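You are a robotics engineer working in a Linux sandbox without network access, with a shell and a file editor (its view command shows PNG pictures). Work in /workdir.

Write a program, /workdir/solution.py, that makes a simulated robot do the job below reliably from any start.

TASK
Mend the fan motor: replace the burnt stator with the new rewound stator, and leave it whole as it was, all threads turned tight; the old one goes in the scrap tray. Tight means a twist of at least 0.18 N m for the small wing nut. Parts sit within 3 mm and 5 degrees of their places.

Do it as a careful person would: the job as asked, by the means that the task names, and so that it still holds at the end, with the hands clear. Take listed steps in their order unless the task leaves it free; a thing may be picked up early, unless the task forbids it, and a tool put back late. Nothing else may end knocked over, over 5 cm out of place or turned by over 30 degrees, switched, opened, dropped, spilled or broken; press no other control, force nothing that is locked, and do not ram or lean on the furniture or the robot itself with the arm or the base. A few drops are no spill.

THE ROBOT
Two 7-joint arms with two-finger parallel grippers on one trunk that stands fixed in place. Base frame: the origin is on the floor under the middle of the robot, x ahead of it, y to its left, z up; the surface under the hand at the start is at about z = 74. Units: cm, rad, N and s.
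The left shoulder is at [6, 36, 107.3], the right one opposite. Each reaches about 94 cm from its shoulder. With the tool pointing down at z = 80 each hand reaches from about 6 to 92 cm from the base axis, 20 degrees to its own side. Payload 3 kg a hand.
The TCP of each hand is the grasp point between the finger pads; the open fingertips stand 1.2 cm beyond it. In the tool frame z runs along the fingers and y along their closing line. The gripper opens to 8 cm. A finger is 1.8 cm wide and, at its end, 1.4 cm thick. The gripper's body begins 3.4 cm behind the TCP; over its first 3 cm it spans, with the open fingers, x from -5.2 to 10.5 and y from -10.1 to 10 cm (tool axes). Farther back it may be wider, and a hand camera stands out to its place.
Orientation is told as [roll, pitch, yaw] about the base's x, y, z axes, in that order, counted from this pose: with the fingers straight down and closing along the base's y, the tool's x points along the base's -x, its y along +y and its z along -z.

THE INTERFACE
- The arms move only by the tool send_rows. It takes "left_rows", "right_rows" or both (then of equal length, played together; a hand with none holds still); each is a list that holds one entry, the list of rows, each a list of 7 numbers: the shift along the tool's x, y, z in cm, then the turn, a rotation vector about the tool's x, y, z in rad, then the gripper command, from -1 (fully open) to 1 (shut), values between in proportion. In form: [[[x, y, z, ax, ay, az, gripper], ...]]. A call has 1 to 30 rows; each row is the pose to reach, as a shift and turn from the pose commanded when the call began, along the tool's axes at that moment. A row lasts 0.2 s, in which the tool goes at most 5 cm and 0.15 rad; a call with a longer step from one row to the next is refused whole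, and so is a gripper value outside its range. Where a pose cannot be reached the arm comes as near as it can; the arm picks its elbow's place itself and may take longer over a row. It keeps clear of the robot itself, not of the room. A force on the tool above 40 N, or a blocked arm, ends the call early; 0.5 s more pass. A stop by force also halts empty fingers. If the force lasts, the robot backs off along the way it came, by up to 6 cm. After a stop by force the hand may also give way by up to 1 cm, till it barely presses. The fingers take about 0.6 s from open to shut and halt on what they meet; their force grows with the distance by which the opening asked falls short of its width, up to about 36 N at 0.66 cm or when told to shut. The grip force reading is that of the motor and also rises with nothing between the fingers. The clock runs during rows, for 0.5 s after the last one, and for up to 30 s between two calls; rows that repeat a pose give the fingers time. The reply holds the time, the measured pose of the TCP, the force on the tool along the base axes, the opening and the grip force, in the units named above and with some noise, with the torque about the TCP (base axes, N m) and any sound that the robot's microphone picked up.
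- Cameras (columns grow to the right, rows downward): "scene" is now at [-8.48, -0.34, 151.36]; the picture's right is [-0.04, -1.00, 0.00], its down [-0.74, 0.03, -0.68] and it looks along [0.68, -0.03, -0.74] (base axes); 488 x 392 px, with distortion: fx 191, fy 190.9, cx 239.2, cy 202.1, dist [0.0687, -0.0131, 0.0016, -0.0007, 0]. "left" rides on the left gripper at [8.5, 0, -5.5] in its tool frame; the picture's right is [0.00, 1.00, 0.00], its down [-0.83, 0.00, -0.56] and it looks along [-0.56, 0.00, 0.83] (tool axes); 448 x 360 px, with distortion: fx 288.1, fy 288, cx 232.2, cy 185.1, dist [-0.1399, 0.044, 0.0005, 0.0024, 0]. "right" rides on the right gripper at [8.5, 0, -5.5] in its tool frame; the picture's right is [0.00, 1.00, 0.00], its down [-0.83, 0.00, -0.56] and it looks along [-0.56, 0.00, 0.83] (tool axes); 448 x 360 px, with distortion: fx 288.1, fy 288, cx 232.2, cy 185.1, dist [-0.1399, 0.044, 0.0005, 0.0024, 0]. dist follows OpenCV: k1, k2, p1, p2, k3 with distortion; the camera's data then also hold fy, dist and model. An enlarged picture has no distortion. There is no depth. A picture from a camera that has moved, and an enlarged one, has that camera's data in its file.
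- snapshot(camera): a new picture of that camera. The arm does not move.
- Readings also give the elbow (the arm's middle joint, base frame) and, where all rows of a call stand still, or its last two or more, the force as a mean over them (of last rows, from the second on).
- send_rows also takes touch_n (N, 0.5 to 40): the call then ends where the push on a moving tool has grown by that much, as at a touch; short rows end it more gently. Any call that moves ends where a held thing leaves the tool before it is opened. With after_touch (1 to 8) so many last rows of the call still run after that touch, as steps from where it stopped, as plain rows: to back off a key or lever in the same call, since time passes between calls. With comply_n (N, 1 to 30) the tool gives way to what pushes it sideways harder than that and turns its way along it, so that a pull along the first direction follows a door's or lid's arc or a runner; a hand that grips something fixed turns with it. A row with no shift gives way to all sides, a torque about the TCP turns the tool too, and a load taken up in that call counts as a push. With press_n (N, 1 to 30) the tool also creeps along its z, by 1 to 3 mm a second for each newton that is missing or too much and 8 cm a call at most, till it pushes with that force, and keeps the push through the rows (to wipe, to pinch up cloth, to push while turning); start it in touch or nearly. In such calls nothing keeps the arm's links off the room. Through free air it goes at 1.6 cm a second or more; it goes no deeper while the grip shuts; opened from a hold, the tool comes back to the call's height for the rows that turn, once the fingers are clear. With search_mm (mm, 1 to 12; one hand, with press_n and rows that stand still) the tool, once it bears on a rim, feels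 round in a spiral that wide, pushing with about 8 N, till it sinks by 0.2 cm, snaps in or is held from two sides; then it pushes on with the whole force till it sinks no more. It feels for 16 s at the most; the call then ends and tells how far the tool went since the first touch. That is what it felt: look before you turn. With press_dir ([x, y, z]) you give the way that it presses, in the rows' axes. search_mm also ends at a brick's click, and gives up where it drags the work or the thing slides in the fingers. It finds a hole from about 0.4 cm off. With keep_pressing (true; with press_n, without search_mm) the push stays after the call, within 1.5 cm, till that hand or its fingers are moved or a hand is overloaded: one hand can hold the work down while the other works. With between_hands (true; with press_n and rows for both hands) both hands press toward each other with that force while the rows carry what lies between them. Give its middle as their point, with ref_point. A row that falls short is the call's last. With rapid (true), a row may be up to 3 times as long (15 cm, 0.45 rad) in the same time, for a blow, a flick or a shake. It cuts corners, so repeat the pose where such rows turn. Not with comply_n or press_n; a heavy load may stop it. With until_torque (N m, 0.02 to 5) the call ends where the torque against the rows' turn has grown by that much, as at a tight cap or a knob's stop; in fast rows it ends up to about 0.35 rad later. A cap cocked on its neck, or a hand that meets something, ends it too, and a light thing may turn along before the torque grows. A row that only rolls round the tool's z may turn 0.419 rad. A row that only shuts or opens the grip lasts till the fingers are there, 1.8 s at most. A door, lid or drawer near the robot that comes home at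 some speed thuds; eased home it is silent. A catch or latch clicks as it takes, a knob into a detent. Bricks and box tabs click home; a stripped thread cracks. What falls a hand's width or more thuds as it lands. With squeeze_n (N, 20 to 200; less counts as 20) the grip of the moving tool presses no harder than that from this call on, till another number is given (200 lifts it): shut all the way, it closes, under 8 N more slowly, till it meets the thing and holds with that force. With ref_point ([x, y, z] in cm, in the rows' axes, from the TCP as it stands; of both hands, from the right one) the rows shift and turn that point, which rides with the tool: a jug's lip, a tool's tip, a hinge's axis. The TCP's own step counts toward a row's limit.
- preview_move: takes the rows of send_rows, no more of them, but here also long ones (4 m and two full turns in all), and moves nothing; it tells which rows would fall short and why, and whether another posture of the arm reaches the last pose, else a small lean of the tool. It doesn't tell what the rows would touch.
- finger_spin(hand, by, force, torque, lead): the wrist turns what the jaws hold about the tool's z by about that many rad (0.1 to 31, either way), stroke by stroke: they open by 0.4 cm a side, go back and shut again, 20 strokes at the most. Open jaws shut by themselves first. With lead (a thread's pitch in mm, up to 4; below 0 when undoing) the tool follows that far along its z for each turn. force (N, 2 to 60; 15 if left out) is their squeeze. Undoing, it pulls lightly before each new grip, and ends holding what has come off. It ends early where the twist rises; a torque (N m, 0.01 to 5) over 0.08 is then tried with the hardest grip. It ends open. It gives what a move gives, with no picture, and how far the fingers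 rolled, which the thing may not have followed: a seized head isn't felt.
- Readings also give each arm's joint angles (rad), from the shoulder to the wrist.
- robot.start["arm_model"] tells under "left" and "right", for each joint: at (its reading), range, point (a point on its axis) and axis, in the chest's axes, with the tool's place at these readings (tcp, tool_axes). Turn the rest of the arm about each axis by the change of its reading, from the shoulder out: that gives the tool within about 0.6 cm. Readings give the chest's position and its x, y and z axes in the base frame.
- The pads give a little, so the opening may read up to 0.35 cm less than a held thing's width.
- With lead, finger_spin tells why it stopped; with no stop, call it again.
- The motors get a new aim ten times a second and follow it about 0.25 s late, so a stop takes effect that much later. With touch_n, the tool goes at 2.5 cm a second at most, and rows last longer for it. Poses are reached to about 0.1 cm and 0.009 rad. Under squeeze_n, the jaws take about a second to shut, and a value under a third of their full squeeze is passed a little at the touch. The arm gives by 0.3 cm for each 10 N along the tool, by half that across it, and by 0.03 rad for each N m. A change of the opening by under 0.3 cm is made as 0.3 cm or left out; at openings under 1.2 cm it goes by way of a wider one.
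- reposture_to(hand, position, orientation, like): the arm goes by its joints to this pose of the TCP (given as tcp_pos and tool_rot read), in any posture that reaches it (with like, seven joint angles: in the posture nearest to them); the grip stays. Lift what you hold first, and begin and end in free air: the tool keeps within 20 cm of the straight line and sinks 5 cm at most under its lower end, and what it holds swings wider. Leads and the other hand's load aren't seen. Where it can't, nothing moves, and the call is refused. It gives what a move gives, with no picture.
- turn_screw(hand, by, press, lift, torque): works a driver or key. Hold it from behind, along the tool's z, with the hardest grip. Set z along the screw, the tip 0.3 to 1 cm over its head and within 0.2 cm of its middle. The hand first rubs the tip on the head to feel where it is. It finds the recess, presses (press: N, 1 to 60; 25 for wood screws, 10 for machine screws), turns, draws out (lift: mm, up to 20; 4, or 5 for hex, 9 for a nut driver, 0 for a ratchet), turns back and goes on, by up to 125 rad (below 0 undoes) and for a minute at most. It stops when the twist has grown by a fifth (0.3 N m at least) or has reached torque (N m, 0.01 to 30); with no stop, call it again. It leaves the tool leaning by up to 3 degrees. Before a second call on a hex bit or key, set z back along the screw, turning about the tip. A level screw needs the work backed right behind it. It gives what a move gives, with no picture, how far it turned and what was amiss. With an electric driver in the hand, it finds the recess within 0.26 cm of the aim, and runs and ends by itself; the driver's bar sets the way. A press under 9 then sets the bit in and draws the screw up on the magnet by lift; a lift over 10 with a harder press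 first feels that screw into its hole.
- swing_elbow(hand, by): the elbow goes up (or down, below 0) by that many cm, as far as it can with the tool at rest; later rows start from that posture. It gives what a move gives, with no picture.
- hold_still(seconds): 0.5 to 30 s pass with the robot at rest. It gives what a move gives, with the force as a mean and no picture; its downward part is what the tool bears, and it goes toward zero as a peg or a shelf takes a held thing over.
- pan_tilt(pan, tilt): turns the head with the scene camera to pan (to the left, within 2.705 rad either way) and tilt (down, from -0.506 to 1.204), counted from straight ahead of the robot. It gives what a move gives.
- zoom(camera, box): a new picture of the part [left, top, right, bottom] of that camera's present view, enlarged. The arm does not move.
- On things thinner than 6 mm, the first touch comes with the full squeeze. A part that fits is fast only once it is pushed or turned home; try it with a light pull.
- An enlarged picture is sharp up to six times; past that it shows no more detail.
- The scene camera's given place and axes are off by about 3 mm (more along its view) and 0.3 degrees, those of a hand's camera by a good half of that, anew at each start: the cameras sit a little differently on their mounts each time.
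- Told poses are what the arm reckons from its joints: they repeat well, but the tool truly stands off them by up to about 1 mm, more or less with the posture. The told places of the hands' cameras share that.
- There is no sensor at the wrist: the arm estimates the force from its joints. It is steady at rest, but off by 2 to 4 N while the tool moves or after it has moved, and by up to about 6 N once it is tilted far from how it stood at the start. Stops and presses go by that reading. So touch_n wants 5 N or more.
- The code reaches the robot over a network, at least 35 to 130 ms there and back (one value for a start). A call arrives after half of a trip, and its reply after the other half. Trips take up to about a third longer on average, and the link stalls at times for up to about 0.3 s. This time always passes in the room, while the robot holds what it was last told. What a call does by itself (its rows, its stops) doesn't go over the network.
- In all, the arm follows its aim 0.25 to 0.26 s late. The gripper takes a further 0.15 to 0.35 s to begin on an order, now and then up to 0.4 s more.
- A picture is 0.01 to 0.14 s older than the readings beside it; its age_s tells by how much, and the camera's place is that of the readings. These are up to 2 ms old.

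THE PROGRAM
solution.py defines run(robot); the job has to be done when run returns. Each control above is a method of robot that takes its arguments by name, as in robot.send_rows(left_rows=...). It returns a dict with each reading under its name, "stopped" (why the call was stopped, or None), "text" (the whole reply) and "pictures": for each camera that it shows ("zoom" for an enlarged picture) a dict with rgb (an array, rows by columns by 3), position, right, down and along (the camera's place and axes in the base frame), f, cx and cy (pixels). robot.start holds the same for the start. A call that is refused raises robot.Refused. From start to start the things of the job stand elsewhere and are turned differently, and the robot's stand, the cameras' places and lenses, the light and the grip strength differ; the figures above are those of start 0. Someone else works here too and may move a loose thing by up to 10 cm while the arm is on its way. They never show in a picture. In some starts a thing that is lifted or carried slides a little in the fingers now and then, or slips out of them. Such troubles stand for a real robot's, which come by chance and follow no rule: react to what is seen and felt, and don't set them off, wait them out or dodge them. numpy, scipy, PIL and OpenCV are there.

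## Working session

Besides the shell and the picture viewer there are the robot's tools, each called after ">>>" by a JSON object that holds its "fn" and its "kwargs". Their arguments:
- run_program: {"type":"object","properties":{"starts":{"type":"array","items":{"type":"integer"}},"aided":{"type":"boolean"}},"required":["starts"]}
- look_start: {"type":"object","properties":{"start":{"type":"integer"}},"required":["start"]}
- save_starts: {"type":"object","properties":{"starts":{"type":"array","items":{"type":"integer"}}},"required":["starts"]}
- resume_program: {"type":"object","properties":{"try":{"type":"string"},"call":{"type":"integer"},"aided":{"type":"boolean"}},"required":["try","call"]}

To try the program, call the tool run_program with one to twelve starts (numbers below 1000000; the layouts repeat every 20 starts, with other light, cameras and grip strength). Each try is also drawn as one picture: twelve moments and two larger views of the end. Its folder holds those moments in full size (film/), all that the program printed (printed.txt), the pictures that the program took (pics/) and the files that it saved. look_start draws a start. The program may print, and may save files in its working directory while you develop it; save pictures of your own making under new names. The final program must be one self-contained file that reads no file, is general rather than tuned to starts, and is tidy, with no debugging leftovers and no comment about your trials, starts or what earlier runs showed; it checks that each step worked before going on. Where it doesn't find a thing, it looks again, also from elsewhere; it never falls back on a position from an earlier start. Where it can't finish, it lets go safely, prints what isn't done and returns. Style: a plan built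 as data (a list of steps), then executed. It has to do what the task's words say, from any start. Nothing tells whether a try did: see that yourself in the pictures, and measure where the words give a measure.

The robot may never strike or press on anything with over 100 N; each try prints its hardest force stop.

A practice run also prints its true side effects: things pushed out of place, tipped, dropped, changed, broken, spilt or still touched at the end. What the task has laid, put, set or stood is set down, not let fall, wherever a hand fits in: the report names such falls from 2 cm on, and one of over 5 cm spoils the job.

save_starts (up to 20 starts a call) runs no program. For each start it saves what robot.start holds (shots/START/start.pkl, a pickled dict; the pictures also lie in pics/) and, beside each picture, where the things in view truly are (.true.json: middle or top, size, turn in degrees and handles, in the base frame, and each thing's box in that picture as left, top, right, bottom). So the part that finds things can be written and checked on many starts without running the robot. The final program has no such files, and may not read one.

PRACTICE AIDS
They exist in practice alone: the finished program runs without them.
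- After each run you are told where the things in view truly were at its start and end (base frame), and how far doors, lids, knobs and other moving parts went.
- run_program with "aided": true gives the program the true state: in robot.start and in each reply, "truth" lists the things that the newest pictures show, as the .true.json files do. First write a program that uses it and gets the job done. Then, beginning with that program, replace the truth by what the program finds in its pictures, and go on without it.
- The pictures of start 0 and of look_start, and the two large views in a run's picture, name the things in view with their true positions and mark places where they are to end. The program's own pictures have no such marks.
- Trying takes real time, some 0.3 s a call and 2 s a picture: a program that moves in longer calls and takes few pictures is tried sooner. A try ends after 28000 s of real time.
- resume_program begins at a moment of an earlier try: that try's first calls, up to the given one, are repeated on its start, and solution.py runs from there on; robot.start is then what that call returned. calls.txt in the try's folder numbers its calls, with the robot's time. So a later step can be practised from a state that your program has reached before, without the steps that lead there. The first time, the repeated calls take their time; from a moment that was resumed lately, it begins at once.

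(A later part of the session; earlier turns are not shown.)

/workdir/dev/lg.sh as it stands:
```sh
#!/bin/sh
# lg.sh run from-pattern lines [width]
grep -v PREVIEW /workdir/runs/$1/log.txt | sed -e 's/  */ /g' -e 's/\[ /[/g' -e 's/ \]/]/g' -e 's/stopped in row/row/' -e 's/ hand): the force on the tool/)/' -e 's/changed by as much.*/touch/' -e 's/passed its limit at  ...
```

```bash
cd /workdir; dev/lg.sh 055_start75 'done: 10' 60 200; cat dev/lk.py
```

```text
done: 10 tumble second nut t=312.5 calls=249
 choose second nut left yaw -76 -> [7.54 17.42 74.04] yaw -76 0.1s
 #79 324.0 l nut NONE 0.36 p=[61.58 23.58 73.92] yaw 14 tilt 0.3 d=[0.04 -0.03 0.12] w=4.59 ERR [-0.01 -0.12 -0.08] yaw -0.9 tt 0
 #81 324.0 l spot nut NONE 0.25 p=[61.58 23.63 73.97] yaw 15 tilt 0.6 d=[-0.02 -2.57 -0.07] w=4.59 ERR [-0.02 -0.06 -0.03] yaw -0.1 tt 0
 #82 324.0 l spot nut NONE 0.11 p=[65.25 28.74 74.75] yaw 4 tilt 123.7 d=[-1.95 2.14 0.71] w=4.59 ERR [3.11 5.56 -0.65] yaw -11.0 tt 0 BAD
 #83 324.0 l spot nut NONE 0.13 p=[64.12 28.99 74.1] yaw 82 tilt 11.1 d=[2.92 -1.61 0.06] w=4.59 ERR [2.36 5.36 0.08] yaw 67.1 tt 0 BAD
 #84 324.0 l spot nut NONE 0.10 p=[65.44 29.45 75.02] yaw 70 tilt 121.4 d=[-0.96 -1.95 0.98] w=4.59 ERR [3.13 6.03 -0.35] yaw 54.7 tt 0 BAD
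 #85 324.0 l nut NONE 0.00 p=[54.43 6.89 83.19] yaw 0 tilt 0.0 d=[0. 0. 0.] w=4.59 ERR [-0.07 13.79 0.69] yaw -89.7 tt 0 BAD
 #86 324.0 l spot nut NONE 0.27 p=[61.56 23.6 73.94] yaw 12 tilt 2.2 d=[0.02 -0.01 -0.1] w=4.59 ERR [-0.01 -0.09 -0.06] yaw -2.6 tt 0
 #87 324.0 l spot nut NONE 0.10 p=[60.25 24.91 77.68] yaw -15 tilt 127.8 d=[-2.55 -0.89 1.04] w=4.59 ERR [-1.34 1.92 2.23] yaw -30.2 tt 0 BAD
 #88 324.0 l spot nut NONE 0.25 p=[61.61 23.67 73.99] yaw 17 tilt 2.3 d=[-1.19 2.67 -0.04] w=4.59 ERR [-0.02 -0.04 -0.01] yaw 1.7 tt 0
 #89 324.0 l spot nut NONE 0.21 p=[56.76 22.68 77.52] yaw 172 tilt 89.4 d=[-1.24 -3.12 0.88] w=4.59 ERR [-5.72 -0.84 2.63] yaw -23.3 tt 0 BAD
 #90 324.0 l spot nut NONE 0.06 p=[58.3 24.83 74.74] yaw -163 tilt 95.7 d=[0.3 3.83 0.71] w=4.59 ERR [-2.4 1.13 -0.25] yaw 2.1 tt 0 BAD
 #91 324.0 l spot nut NONE 0.05 p=[64.46 27.84 74.04] yaw 73 tilt 9.1 d=[-3.14 2.04 0.01] w=4.59 ERR [2.74 4.21 0.03] yaw 58.0 tt 0 BAD
 #92 324.0 l spot nut NONE 0.09 p=[63.15 29.86 76.64] yaw 88 tilt 9.6 d=[0.35 -0.74 0.01] w=4.59 ERR [1.43 6.07 2.63] yaw 73.0 tt 0 BAD
 #93 324.0 l spot nut NONE -0.03 p=[58.18 30.85 74.9] yaw -98 tilt 111.6 d=[0.18 0.25 0.86] w=4.59 ERR [-2.59 7.06 -0.33] yaw 66.6 tt 0 BAD
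 #94 324.0 l spot nut NONE 0.09 p=[58.67 13.06 75.05] yaw 174 tilt 115.6 d=[0.67 -3.14 1.01] w=4.59 ERR [-2.58 -11.38 -0.24] yaw -21.4 tt 0 BAD
 #95 324.0 l spot nut NONE 0.11 p=[51.81 23.83 74.68] yaw -38 tilt 85.4 d=[-1.39 -1.97 0.65] w=4.59 ERR [-9.93 -0.75 -0.14] yaw -52.9 tt 0 BAD
 #96 324.0 l spot nut NONE 0.20 p=[56.8 23.33 78.4] yaw 136 tilt 96.1 d=[3.6 2.33 0.73] w=4.59 ERR [-5.63 -0.03 3.41] yaw -58.9 tt 0 BAD
 #97 324.0 l spot nut NONE -0.03 p=[63.5 31.6 76.51] yaw 84 tilt 9.1 d=[-4.1 1. -0.12] w=4.59 ERR [1.84 8.03 2.5] yaw 69.4 tt 0 BAD
 #98 324.0 l spot nut NONE -0.07 p=[51.51 29.61 74.06] yaw 163 tilt 7.5 d=[-1.69 -0.99 0.03] w=4.59 ERR [-9.99 5.98 0.05] yaw -31.5 tt 0 BAD
 #99 324.0 l spot nut NONE 0.09 p=[70.8 24.1 75.28] yaw 74 tilt 135.7 d=[-1.6 -1.7 1.25] w=4.59 ERR [8.57 0.46 -0.26] yaw 58.6 tt 0 BAD
 #100 324.0 l spot nut NONE 0.36 p=[53.35 18.42 78.45] yaw -166 tilt 121.6 d=[0.15 2.22 0.77] w=4.59 ERR [-8.51 -6.01 3.08] yaw -1.3 tt 0 BAD
 #101 324.0 l spot nut NONE 0.05 p=[60.03 11.75 74.81] yaw -133 tilt 102.8 d=[-2.77 0.35 0.77] w=4.59 ERR [-0.88 -12.5 -0.29] yaw 32.0 tt 0 BAD
 #102 324.0 l spot nut NONE 0.13 p=[58.87 12.92 75.03] yaw -172 tilt 118.8 d=[0.87 1.52 1.] w=4.59 ERR [-2.66 -11.56 -0.3] yaw -7.0 tt 0 BAD
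 #103 324.0 l spot nut NONE 0.02 p=[53.88 16.49 74.91] yaw -24 tilt 91.8 d=[0.68 5.09 0.87] w=4.59 ERR [-6.85 -7.46 -0.02] yaw -38.6 tt 0 BAD
 #104 324.0 l spot nut NONE 0.06 p=[79.38 18.04 74.71] yaw -92 tilt 114.3 d=[2.18 -2.96 0.68] w=4.59 ERR [18.48 -6.1 -0.56] yaw 73.2 tt 0 BAD
 #106 391.8 l spot nut ok 0.62 p=[61.56 23.61 74.02] yaw 14 tilt 5.1 d=[-1.64 -0.59 -0.01] w=7.99 ERR [-0.04 -0.09 0.02] yaw -0.7 tt 0
 FOUND second nut rel=[3.1 23.63 -0.01] r=23.8 tilt 0 mounted False
 choose second nut left yaw -76 -> [7.54 17.42 74.04] yaw -76 0.1s
 #107 405.6 l nut NONE 0.38 p=[61.57 23.64 74.] yaw 14 tilt 0.5 d=[0. 0.03 -0.03] w=4.59 ERR [-0.02 -0.06 -0.] yaw -0.8 tt 0
 #109 405.6 l spot nut NONE 0.21 p=[61.53 23.74 74.11] yaw 19 tilt 6.1 d=[-0.07 -2.45 0.08] w=4.59 ERR [-0.06 0.14 0.11] yaw 3.8 tt 0
 #110 405.6 l spot nut NONE 0.06 p=[64.14 29.04 73.95] yaw 95 tilt 10.1 d=[-3.06 2.44 -0.08] w=4.59 ERR [2.39 5.37 -0.06] yaw 80.2 tt 0 BAD
 #111 405.6 l spot nut NONE 0.12 p=[65.4 29.85 75.09] yaw 63 tilt 120.4 d=[3.8 -0.75 1.05] w=4.59 ERR [3.04 6.27 -0.27] yaw 48.5 tt 0 BAD
 #112 405.6 l spot nut NONE 0.06 p=[64.7 30.18 73.96] yaw 25 tilt 5.6 d=[-1.7 -1.22 -0.08] w=4.59 ERR [3.01 6.47 -0.05] yaw 10.1 tt 0 BAD
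 #113 405.6 l nut NONE 0.00 p=[54.43 6.89 83.19] yaw 0 tilt 0.0 d=[0. 0. 0.] w=4.59 ERR [-0.07 13.79 0.69] yaw -89.7 tt 0 BAD
 #114 405.6 l spot nut NONE 0.27 p=[61.59 23.67 73.99] yaw 15 tilt 0.3 d=[0.02 0.06 -0.04] w=4.59 ERR [-0.01 -0.03 -0.01] yaw -0.4 tt 0
 #115 405.6 l spot nut NONE 0.07 p=[60.21 24.9 77.66] yaw -3 tilt 126.7 d=[-2.59 -0.9 1.03] w=4.59 ERR [-1.38 1.92 2.23] yaw -17.5 tt 0 BAD
 #116 405.6 l spot nut NONE 0.29 p=[61.57 23.62 73.96] yaw 12 tilt 2.6 d=[-1.23 2.62 -0.08] w=4.59 ERR [0. -0.06 -0.04] yaw -2.8 tt 0
 #117 405.6 l spot nut NONE 0.17 p=[56.73 22.62 77.54] yaw 177 tilt 87.7 d=[-1.27 -3.18 0.91] w=4.59 ERR [-5.75 -0.9 2.68] yaw -18.1 tt 0 BAD
 #118 405.6 l spot nut NONE 0.14 p=[55.82 19.42 74.81] yaw -119 tilt 87.5 d=[-2.18 -1.58 0.77] w=4.59 ERR [-6.67 -4.15 -0.05] yaw 46.2 tt 0 BAD
 #119 405.6 l spot nut NONE 0.03 p=[68.71 23.94 75.15] yaw -8 tilt 125.8 d=[1.11 -1.86 1.12] w=4.59 ERR [7.15 0.97 -0.28] yaw -23.0 tt 0 BAD
 #120 405.6 l spot nut NONE 0.08 p=[63.08 29.87 76.7] yaw 92 tilt 14.4 d=[0.28 -0.73 0.06] w=4.59 ERR [1.34 5.99 2.67] yaw 77.0 tt 0 BAD
 #121 405.6 l spot nut NONE -0.04 p=[58.29 29.01 74.87] yaw -75 tilt 106.2 d=[0.29 -1.59 0.84] w=4.59 ERR [-2.46 5.49 -0.28] yaw -89.8 tt 0 BAD
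 #122 405.6 l spot nut NONE 0.11 p=[58.57 17.06 74.78] yaw 153 tilt 96.6 d=[0.57 0.86 0.74] w=4.59 ERR [-3.5 -7.4 -0.23] yaw -42.0 tt 0 BAD
 #123 405.6 l spot nut NONE 0.10 p=[51.63 23.65 75.09] yaw 167 tilt 126.5 d=[-1.57 -2.15 1.06] w=4.59 ERR [-10.08 -0.77 -0.34] yaw -28.0 tt 0 BAD
 #124 405.6 l spot nut NONE 0.28 p=[54.32 23.46 78.85] yaw 121 tilt 126.4 d=[1.12 2.46 1.17] w=4.59 ERR [-7.87 -0.67 3.41] yaw -73.6 tt 0 BAD
 #125 405.6 l spot nut NONE 0.00 p=[68.32 27.27 77.82] yaw 69 tilt 133.9 d=[0.72 -3.33 1.18] w=4.59 ERR [6.07 3.57 2.29] yaw 54.4 tt 0 BAD
 #126 405.6 l spot nut NONE -0.09 p=[51.44 29.97 74.03] yaw 169 tilt 9.4 d=[-1.76 -0.63 -0.01] w=4.59 ERR [-10.06 6.15 0.02] yaw -26.4 tt 0 BAD
 #127 405.6 l spot nut NONE 0.10 p=[70.72 24.17 75.31] yaw 75 tilt 135.2 d=[-1.68 -1.63 1.27] w=4.59 ERR [8.49 0.54 -0.23] yaw 60.2 tt 0 BAD
 #128 405.6 l spot nut NONE 0.35 p=[55.24 18.98 78.8] yaw 35 tilt 109.1 d=[2.04 2.78 1.13] w=4.59 ERR [-7.11 -4.32 3.61] yaw 19.8 tt 0 BAD
 #129 405.6 l spot nut NONE 0.04 p=[60.05 11.49 74.78] yaw -135 tilt 103.7 d=[-2.75 0.09 0.74] w=4.59 ERR [-0.87 -12.76 -0.33] yaw 30.1 tt 0 BAD
 #130 405.6 l spot nut NONE 0.09 p=[58.79 13.21 75.1] yaw 175 tilt 119.6 d=[0.79 1.81 1.07] w=4.59 ERR [-3.06 -11.24 -0.24] yaw -19.8 tt 0 BAD
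 #131 405.6 l spot nut NONE 0.02 p=[53.85 16.37 74.85] yaw -21 tilt 91.1 d=[0.65 4.97 0.81] w=4.59 ERR [-6.89 -7.58 -0.07] yaw -36.1 tt 0 BAD
 #132 405.6 l spot nut NONE 0.00 p=[79.48 18.38 74.69] yaw -91 tilt 114.5 d=[2.28 -2.62 0.65] w=4.59 ERR [18.56 -5.78 -0.58] yaw 73.8 tt 0 BAD
 #134 466.4 l spot nut ok 0.61 p=[61.55 23.67 74.04] yaw 15 tilt 4.1 d=[-0.45 -1.33 0.01] w=7.99 ERR [-0.05 -0.03 0.04] yaw 0.1 tt 0
 FOUND second nut rel=[3.09 23.69 0.01] r=23.9 tilt 0 mounted False
 choose second nut NO WAY
 upright second nut left p=[61.65 23.28 75.29] yaw -75 lean 0 open 4.6 0.2s
 #135 481.5 l nut NONE 0.38 p=[61.59 23.61 74.] yaw 14 tilt 0.5 d=[0.04 -0.06 -0.04] w=4.59 ERR [-0.01 -0.09 0.] yaw -0.8 tt 0
"""lk.py run idx... : draw recorded looks with their fits"""
import sys
exec(open('/workdir/dev/data.py').read())
def getview(l):
    pic=dict(l['pic'],rgb=cv2.imdecode(l['pic']['rgb'],1))
    v=View(pic,[(Pose(p,R),s) for p,R,s in l['screens']]); v.pose.p=l['eye']; return v
if __name__=='__main__':
    ims=[]; run=None
    for a in sys.argv[1:]:
        if 'start' in a: run=a; L=load(run); continue
        l=L[int(a)]; v=getview(l)
        ims.append(overlay(v,OUTLINES.get(l.get('kind')),Pose(l['p'],l['R']) if 'kind' in l else None,f"{run[4:]} {a} {l.get('kind','')} {l.get('score',0):.2f}",sc=float(os.environ.get('SC',1)),gain=1.0,col=(0,255,0) if l.get('ok') else (0,0,255)))
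    sheet(ims,int(os.environ.get('COLS',3)),'/tmp/lk.png')
```

```bash
cd /workdir; python dev/lk.py 055_start75 79 80 81 106 107 135
```

```text
(no output)
```

View /tmp/lk.png

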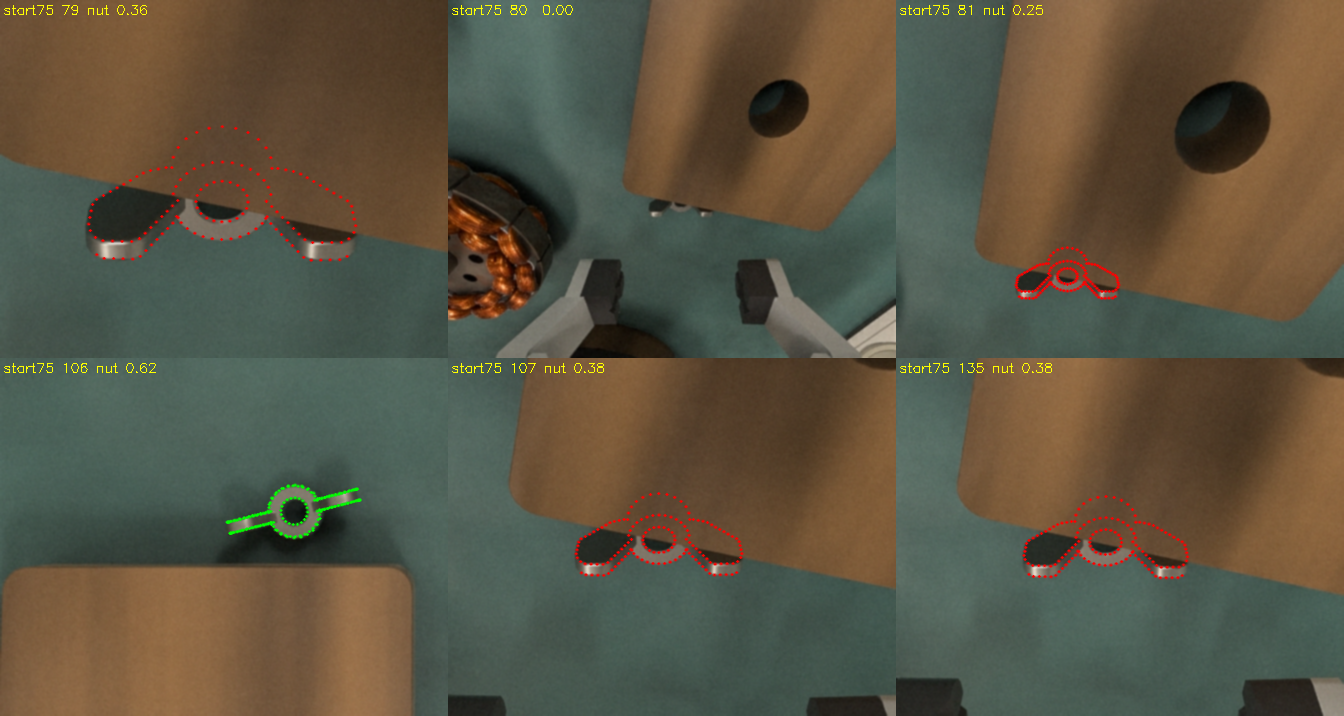

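```bash
cd /workdir; dev/lg.sh 055_start68 'done: 10' 400 170 | grep -v "spot .* NONE" | awk '/40 N/{q=1} q' | head -24; echo ......; dev/lg.sh 055_start68 'done: 11' 400 150 | grep -v "spot .* NONE" | sed -e 's/ERR.*tt/tt/' -e 's/ d=\[[^]]*\]//' | head -100
```

```text
 586.8 r [] p=[32.33 -8.5 75.51] yaw=97.1 F=[-0.9 -2.9 0.7] w=0.0 row 1 (right) LIMIT 40 N
 ODD second nut tilt 91 lean -30 askew 61 line [0.95 0.3 0.] w=0.0
tumble second nut: the right arm stopped: row 1 (right) LIMIT 40 N
 HOME right [-0.68 -0.71 0.55 2.72 0.39 1.09 -0.44]
 upright second nut left p=[32.32 -8.45 75.51] yaw 97 lean -30 open 4.5 0.2s
 #96 602.0 l nut NONE 0.07 p=[33.66 -5.21 74.95] yaw 92 tilt 90.4 d=[1.54 1.66 0.29] w=4.6 ERR [-1.63 -3.41 0.37] yaw -39.1 tt 118 BAD
 #98 602.0 l spot nut ok 0.52 p=[34.81 -3.12 74.97] yaw -47 tilt 119.5 d=[-0.39 -1.72 0.97] w=4.6 ERR [0.11 0.08 -0.05] yaw 1.8 tt 118
 #100 602.0 l spot nut ok 0.42 p=[32.77 75.75 73.85] yaw 91 tilt 4.1 d=[-0.83 4.81 -0.14] w=4.6 ERR [-18.73 65.75 -8.65] yaw 0.8 tt 0 BAD
 #101 602.0 l nut NONE 0.01 p=[-23.18 -457.43 33.89] yaw -11 tilt 3.4 d=[-62.67 -474.33 -49.26] w=4.6 ERR [-58.43 -454.74 -39.79] yaw 37.8 tt 118 BAD
 #105 602.0 l spot nut ok 0.54 p=[34.82 -2.82 74.88] yaw -55 tilt 116.7 d=[0.82 -4.62 0.89] w=4.6 ERR [0.18 0.35 -0.1] yaw -6.3 tt 118
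 FOUND second nut rel=[-8.71 -12.81 0.89] r=15.5 tilt 117 mounted False
tumble second nut: the left arm fell short by 44.0 cm and 84 degrees
 HOME left [-0.78 -0.76 0.64 2.72 0.47 1.12 -0.51]
 upright second nut right p=[35.04 -2.66 75.21] yaw 35 lean 0 open 4.6 0.3s
 #106 636.1 r nut ok 0.68 p=[34.78 -3.25 75.02] yaw -50 tilt 118.9 d=[-0.05 -0.43 0.14] w=4.6 ERR [0.07 -0.03 0.01] yaw -1.1 tt 118
 HOME right [-0.65 -0.7 0.52 2.73 0.37 1.07 -0.43]
 upright second nut right p=[35.27 -2.82 75.3] yaw 41 lean 0 open 4.6 0.3s
 656.9 r touch_n=6 p=[35.29 -2.77 75.25] yaw=41.1 F=[-0.7 -1.8 0.6] w=4.6 row 12 (right) touch
 ODD second nut tilt 119 lean 0 askew 119 line [1. 0.01 0.] w=3.3
 #107 660.8 r nut ok 0.68 p=[34.65 -3.32 78.08] yaw -50 tilt 118.2 d=[-0.09 -0.08 0.03] w=3.3 ERR [-0.06 0.01 0.06] yaw -0.7 tt 118
 upright second nut right p=[32.4 -24.6 75.48] yaw 135 lean -30 open 4.8 0.0s
 #109 675.3 r spot nut ok 0.54 p=[32.37 -24.4 75.04] yaw 50 tilt 123.6 d=[1.57 -0.2 1.04] w=8.01 ERR [0.03 -0.1 -0.04] yaw -0.3 tt 118
 FOUND second nut rel=[-11.16 -34.39 1.04] r=36.2 tilt 124 mounted False
 HOME right [-0.01 -0.62 -0.1 2.74 -0.07 1.02 -0.06]
......
done: 11 tumble second nut t=755.2 calls=486
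 choose second nut left yaw 44 -> [-5.53 41.01 73.99] yaw 14 0.1s
 #115 759.5 l nut ok 0.67 p=[35.4 42.83 73.66] yaw -46 tilt 1.4 w=4.6 tt 0 BAD
 #116 761.1 l nut ok 0.71 p=[35.3 42.74 73.88] yaw -46 tilt 0.4 w=4.6 tt 0
 #117 768.2 l nut ok 0.67 p=[35.27 42.71 76.89] yaw -46 tilt 0.2 w=3.33 tt 0
 773.0 l [] p=[57.75 59.21 76.94] yaw=53.6 F=[-1.4 -1.2 -0.2] w=3.33 row 14 (left hand): the arm was blocked; the commanded pose is now the measured
tumble second nut: the left arm stopped: row 14 (left hand): the arm was blocked; the commanded pose is now the measured one
 choose second nut left yaw 54 -> [-5.53 41.01 73.99] yaw -16 0.1s
 #118 779.4 l nut ok 0.56 p=[37.91 50.97 75.52] yaw -106 tilt 0.3 w=3.33 tt 0
 782.6 l touch_n=6 p=[38.05 51.04 75.83] yaw=-15.8 F=[1.4 -1.2 1.8] w=3.33 row 7 (left) touch
 #119 784.7 l nut ok 0.63 p=[37.98 51.09 74.02] yaw -106 tilt 0.3 w=4.63 tt 0
 choose second nut left yaw -16 -> [-5.53 41.01 73.99] yaw -16 0.1s
 #120 788.6 l nut ok 0.64 p=[37.97 51.08 74.02] yaw -106 tilt 0.3 w=4.63 tt 0
 #121 790.3 l nut ok 0.61 p=[37.96 51.05 74.05] yaw -106 tilt 0.5 w=4.63 tt 0
 #122 797.0 l nut ok 0.60 p=[38.02 51.06 76.96] yaw -105 tilt 0.5 w=3.33 tt 0
 802.1 l [] p=[43.83 54.86 78.55] yaw=70.3 F=[-1.4 1. -0.7] w=3.33 row 16 (left hand): the arm was blocked (hand on something outside); the comman
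tumble second nut: the left arm stopped: row 16 (left hand): the arm was blocked (hand on something outside); the commanded pose i
 choose second nut left yaw 70 -> [-8.33 35.41 73.99] yaw -16 0.2s
 #123 808.9 l nut ok 0.56 p=[35.15 45.45 75.51] yaw -105 tilt 0.5 w=3.33 tt 0
 811.9 l touch_n=6 p=[35.15 45.39 76.01] yaw=-15.8 F=[1.1 -1.2 2.3] w=3.33 row 6 (left) touch
 #124 814.1 l nut ok 0.62 p=[35.18 45.41 74.01] yaw -106 tilt 0.3 w=4.63 tt 0
 #125 823.1 l capacitor ok 0.85 p=[35.26 31.38 74.19] yaw -30 tilt 0.1 w=8.01 tt 0
 choose second nut left yaw -16 -> [-8.33 35.41 73.99] yaw -16 0.2s
 #126 831.0 l nut ok 0.65 p=[35.15 45.37 74.03] yaw -106 tilt 0.2 w=4.6 tt 0
 #127 832.8 l nut ok 0.62 p=[35.14 45.39 74.05] yaw -106 tilt 0.5 w=4.6 tt 0
 #128 841.2 l nut ok 0.61 p=[35.22 45.35 77.01] yaw -105 tilt 0.1 w=3.3 tt 0
 INJECTED tumble [([-8.3, 30.0, 0.6], 118)]
 #130 853.0 l spot nut ok 0.59 p=[35.31 39.29 74.93] yaw -3 tilt 117.3 w=8.01 tt 118
 FOUND second nut rel=[-8.22 29.3 0.94] r=30.4 tilt 117 mounted False
 upright second nut left p=[35.22 40.76 75.49] yaw -87 lean -30 open 4.6 0.2s
 #131 863.2 l nut ok 0.68 p=[35.28 39.22 74.92] yaw -2 tilt 118.3 w=4.6 tt 118
 upright second nut left p=[35.24 40.67 75.49] yaw -88 lean -30 open 4.6 0.2s
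 870.8 l touch_n=6 p=[35.14 40.72 75.53] yaw=-88.4 F=[0.5 -0.2 0.4] w=4.6 row 12 (left) LIMIT 40 N
tumble second nut: the left arm stopped: row 12 (left) LIMIT 40 N
 #132 880.6 l capacitor ok 0.85 p=[35.23 31.39 74.42] yaw -30 tilt 0.4 w=8.01 tt 0
 #133 882.9 l stator ok 0.84 p=[47.3 26.37 74.2] yaw 29 tilt 0.2 w=8.01 tt 0
 upright second nut left p=[35.26 40.27 75.34] yaw -88 lean -10 open 4.6 0.2s
 #134 892.5 l nut ok 0.66 p=[35.28 39.14 74.81] yaw -2 tilt 117.8 w=4.6 tt 118
 upright second nut left p=[35.25 40.2 75.24] yaw -89 lean -10 open 4.6 0.2s
 900.6 l touch_n=6 p=[35.25 40.21 75.36] yaw=-88.7 F=[1.2 -0.7 2.1] w=4.6 row 12 (left) LIMIT 40 N
tumble second nut: the left arm stopped: row 12 (left) LIMIT 40 N
 #135 911.6 l capacitor ok 0.85 p=[35.26 31.36 74.58] yaw -30 tilt 0.8 w=8.01 tt 0 BAD
 #136 913.9 l stator ok 0.85 p=[47.32 26.38 74.2] yaw 29 tilt 0.2 w=8.01 tt 0
 upright second nut left p=[35.24 40.6 75.4] yaw 91 lean 40 open 4.6 0.2s
 #137 918.6 l nut ok 0.68 p=[35.29 39.32 74.93] yaw 1 tilt 118.7 w=4.6 tt 118
 HOME left [-0.01 -0.62 -0.1 2.74 -0.07 1.02 -0.06]
 upright second nut left p=[35.22 40.77 75.52] yaw 93 lean 40 open 4.6 0.2s
 940.6 l touch_n=6 p=[35.26 40.8 75.51] yaw=92.7 F=[-1. 0.2 2.4] w=4.6 row 13 (left) touch
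 ODD second nut tilt 119 lean 40 askew 79 line [1. 0.01 0.] w=3.3
 #138 943.9 l nut ok 0.62 p=[35.29 39.26 77.96] yaw 5 tilt 117.9 w=3.3 tt 118
 upright second nut left p=[35.2 -21.8 76.1] yaw -0 lean -30 open 4.8 0.0s
 #140 960.1 l spot nut ok 0.66 p=[36.55 -21.73 74.84] yaw -96 tilt 118.2 w=7.98 tt 118
 FOUND second nut rel=[-6.98 -31.73 0.85] r=32.5 tilt 118 mounted False
 HOME left [0.43 -0.71 -0.53 2.73 -0.39 1.08 0.2]
 upright second nut right p=[37.99 -21.98 75.36] yaw -10 lean 20 open 4.6 0.2s
 #141 975.7 r nut ok 0.65 p=[36.34 -21.76 74.94] yaw -96 tilt 118.8 w=4.6 tt 118
 upright second nut right p=[37.79 -21.92 75.47] yaw -6 lean 20 open 4.6 0.2s
 984.6 r touch_n=6 p=[37.78 -21.97 75.46] yaw=-6.5 F=[-2. -0.4 0.2] w=4.6 row 12 (right) LIMIT 40 N
tumble second nut: the right arm stopped: row 12 (right) LIMIT 40 N
 upright second nut right p=[37.4 -21.85 75.37] yaw 159 lean -10 open 4.7 0.2s
 #142 997.9 r nut ok 0.64 p=[36.34 -21.79 74.99] yaw -95 tilt 118.3 w=4.6 tt 118
 upright second nut right p=[37.4 -21.88 75.42] yaw 159 lean -10 open 4.7 0.2s
 1004.8 r touch_n=6 p=[37.33 -21.86 75.39] yaw=159.2 F=[0. -3. 0.] w=4.6 row 14 (right) touch
 ODD second nut tilt 118 lean -10 askew 108 line [0.97 0.13 0.23] w=3.28
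 #143 1008.4 r nut ok 0.69 p=[36.28 -21.78 77.99] yaw -96 tilt 116.7 w=3.28 tt 118
 upright second nut right p=[38. -35.8 75.69] yaw -90 lean 50 open 4.8 0.0s
 #145 1026.1 r spot nut ok 0.69 p=[38.17 -34.9 74.88] yaw 23 tilt 119.1 w=7.98 tt 118
 FOUND second nut rel=[-5.36 -44.9 0.89] r=45.2 tilt 119 mounted False
 upright second nut right p=[37.77 -33.93 75.45] yaw -68 lean -30 open 4.6 0.2s
 #146 1036.6 r nut ok 0.65 p=[38.16 -34.99 74.91] yaw 21 tilt 118.4 w=4.58 tt 118
 upright second nut right p=[37.62 -33.64 75.5] yaw -68 lean -30 open 4.6 0.2s
 1045.2 r touch_n=6 p=[37.64 -33.67 76.12] yaw=-68.4 F=[-2.6 -2.9 -0.5] w=4.58 row 9 (right) touch
 1046.4 r touch_n=9 p=[37.69 -33.62 76.07] yaw=-68.0 F=[-2.7 -3.4 0.1] w=4.55 row 4 (right) touch
 1047.9 r touch_n=12 p=[37.61 -33.65 75.92] yaw=-68.4 F=[-3.2 -2.4 2.3] w=4.58 row 4 (right) touch
 ODD second nut tilt 118 lean -30 askew 89 line [1. 0.01 0.01] w=0.0
tumble second nut: the fingers missed the second nut
 upright second nut right p=[37.77 -34.01 75.34] yaw -68 lean -10 open 4.6 0.2s
 #147 1054.1 r nut NONE 0.33 p=[38.28 -35.19 74.83] yaw 21 tilt 118.9 w=4.6 tt 90 BAD
 #149 1054.1 r spot nut ok 0.67 p=[38.19 -35.69 74.64] yaw 109 tilt 90.2 w=4.6 tt 90
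 FOUND second nut rel=[-5.34 -45.68 0.65] r=46.0 tilt 90 mounted False
 upright second nut right p=[37.78 -34.56 75.35] yaw -70 lean -10 open 4.5 0.2s
 #150 1057.8 r nut ok 0.70 p=[38.16 -35.72 74.63] yaw 110 tilt 90.1 w=4.6 tt 90
 upright second nut right p=[37.75 -34.59 75.33] yaw -70 lean -10 open 4.5 0.2s
 1067.1 r touch_n=6 p=[37.73 -34.57 75.38] yaw=-70.3 F=[-1.8 -1.8 1.] w=4.6 row 13 (right) touch
 ODD second nut tilt 90 lean -10 askew 80 line [0.96 0.3 0.] w=3.17
 #151 1070.9 r nut ok 0.63 p=[38.23 -35.8 77.66] yaw 110 tilt 90.1 w=3.17 tt 90
 upright second nut right p=[40.8 -35.8 75.81] yaw -90 lean 50 open 4.7 0.0s
 #153 1082.9 r spot nut ok 0.60 p=[40.73 -35.83 74.02] yaw 156 tilt 1.0 w=7.98 tt 0
 FOUND second nut rel=[-2.8 -45.82 0.02] r=45.9 tilt 0 mounted False
 choose second nut right yaw 66 -> [2.87 -17.79 73.99] yaw 66 0.1s
 #154 1088.5 r nut ok 0.59 p=[40.82 -35.83 73.87] yaw 157 tilt 0.9 w=7.98 tt 0
 RIGHTED [([-2.8, -45.9, 0.9], 0)]
done: 12 tumble second nut t=1088.5 calls=738
 HOME right [-0.01 -0.62 -0.1 2.74 -0.07 1.02 -0.06]
 choose second nut right yaw 67 -> [2.87 -17.79 73.99] yaw 67 0.1s
 #155 1102.6 r nut ok 0.66 p=[40.74 -35.83 73.97] yaw 156 tilt 0.1 w=4.58 tt 0
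 #156 1104.4 r nut ok 0.69 p=[40.74 -35.86 74.01] yaw 156 tilt 0.3 w=4.58 tt 0
 #157 1110.7 r nut ok 0.70 p=[40.75 -35.83 76.94] yaw 156 tilt 0.4 w=3.33 tt 0
 1115.7 r [] p=[38.14 -38.36 79.89] yaw=-51.8 F=[-2.6 -3.5 0.4] w=3.33 row 20 (right hand): the arm was blocked; the commanded pose is now the measure
tumble second nut: the right arm stopped: row 20 (right hand): the arm was blocked; the commanded pose is now the measured one
```

```bash
cd /workdir; ls; wc -l src/*; cat dev/build.sh; cat dev/ed.py
```

```text
__pycache__
dev
m.png
m2.png
pics
runs
shots
solution.py
src
start0
summ.py
   292 src/a_core.py
   105 src/b_shapes.py
   462 src/c_vision.py
  1045 src/d_job.py
   162 src/x_check.py
   151 src/x_truth.py
  2217 total
#!/bin/sh
# build.sh final | check ['python line' ...]
cd /workdir
{ cat src/a_core.py; echo; echo; cat src/b_shapes.py; echo; echo; cat src/c_vision.py; echo; echo; cat src/d_job.py; } > solution.py
if [ "$1" = check ]; then cat src/x_check.py >> solution.py; shift; for l in "$@"; do echo "$l" >> solution.py; done; fi
python -m py_compile solution.py; python -m pyflakes solution.py 2>/dev/null | head
A='/workdir/src/a_core.py'; V='/workdir/src/c_vision.py'; J='/workdir/src/d_job.py'; B='/workdir/src/b_shapes.py'; X='/workdir/src/x_check.py'
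def sub(f,a,b):
    s=open(f).read(); assert s.count(a)==1,(f,a,s.count(a)); open(f,'w').write(s.replace(a,b))
def block(f,a,b,new):
    """replace from the start of a up to the start of b"""
    s=open(f).read(); assert s.count(a)==1,(f,a,s.count(a)); i=s.index(a); j=s.index(b,i+1); open(f,'w').write(s[:i]+new+s[j:])
```

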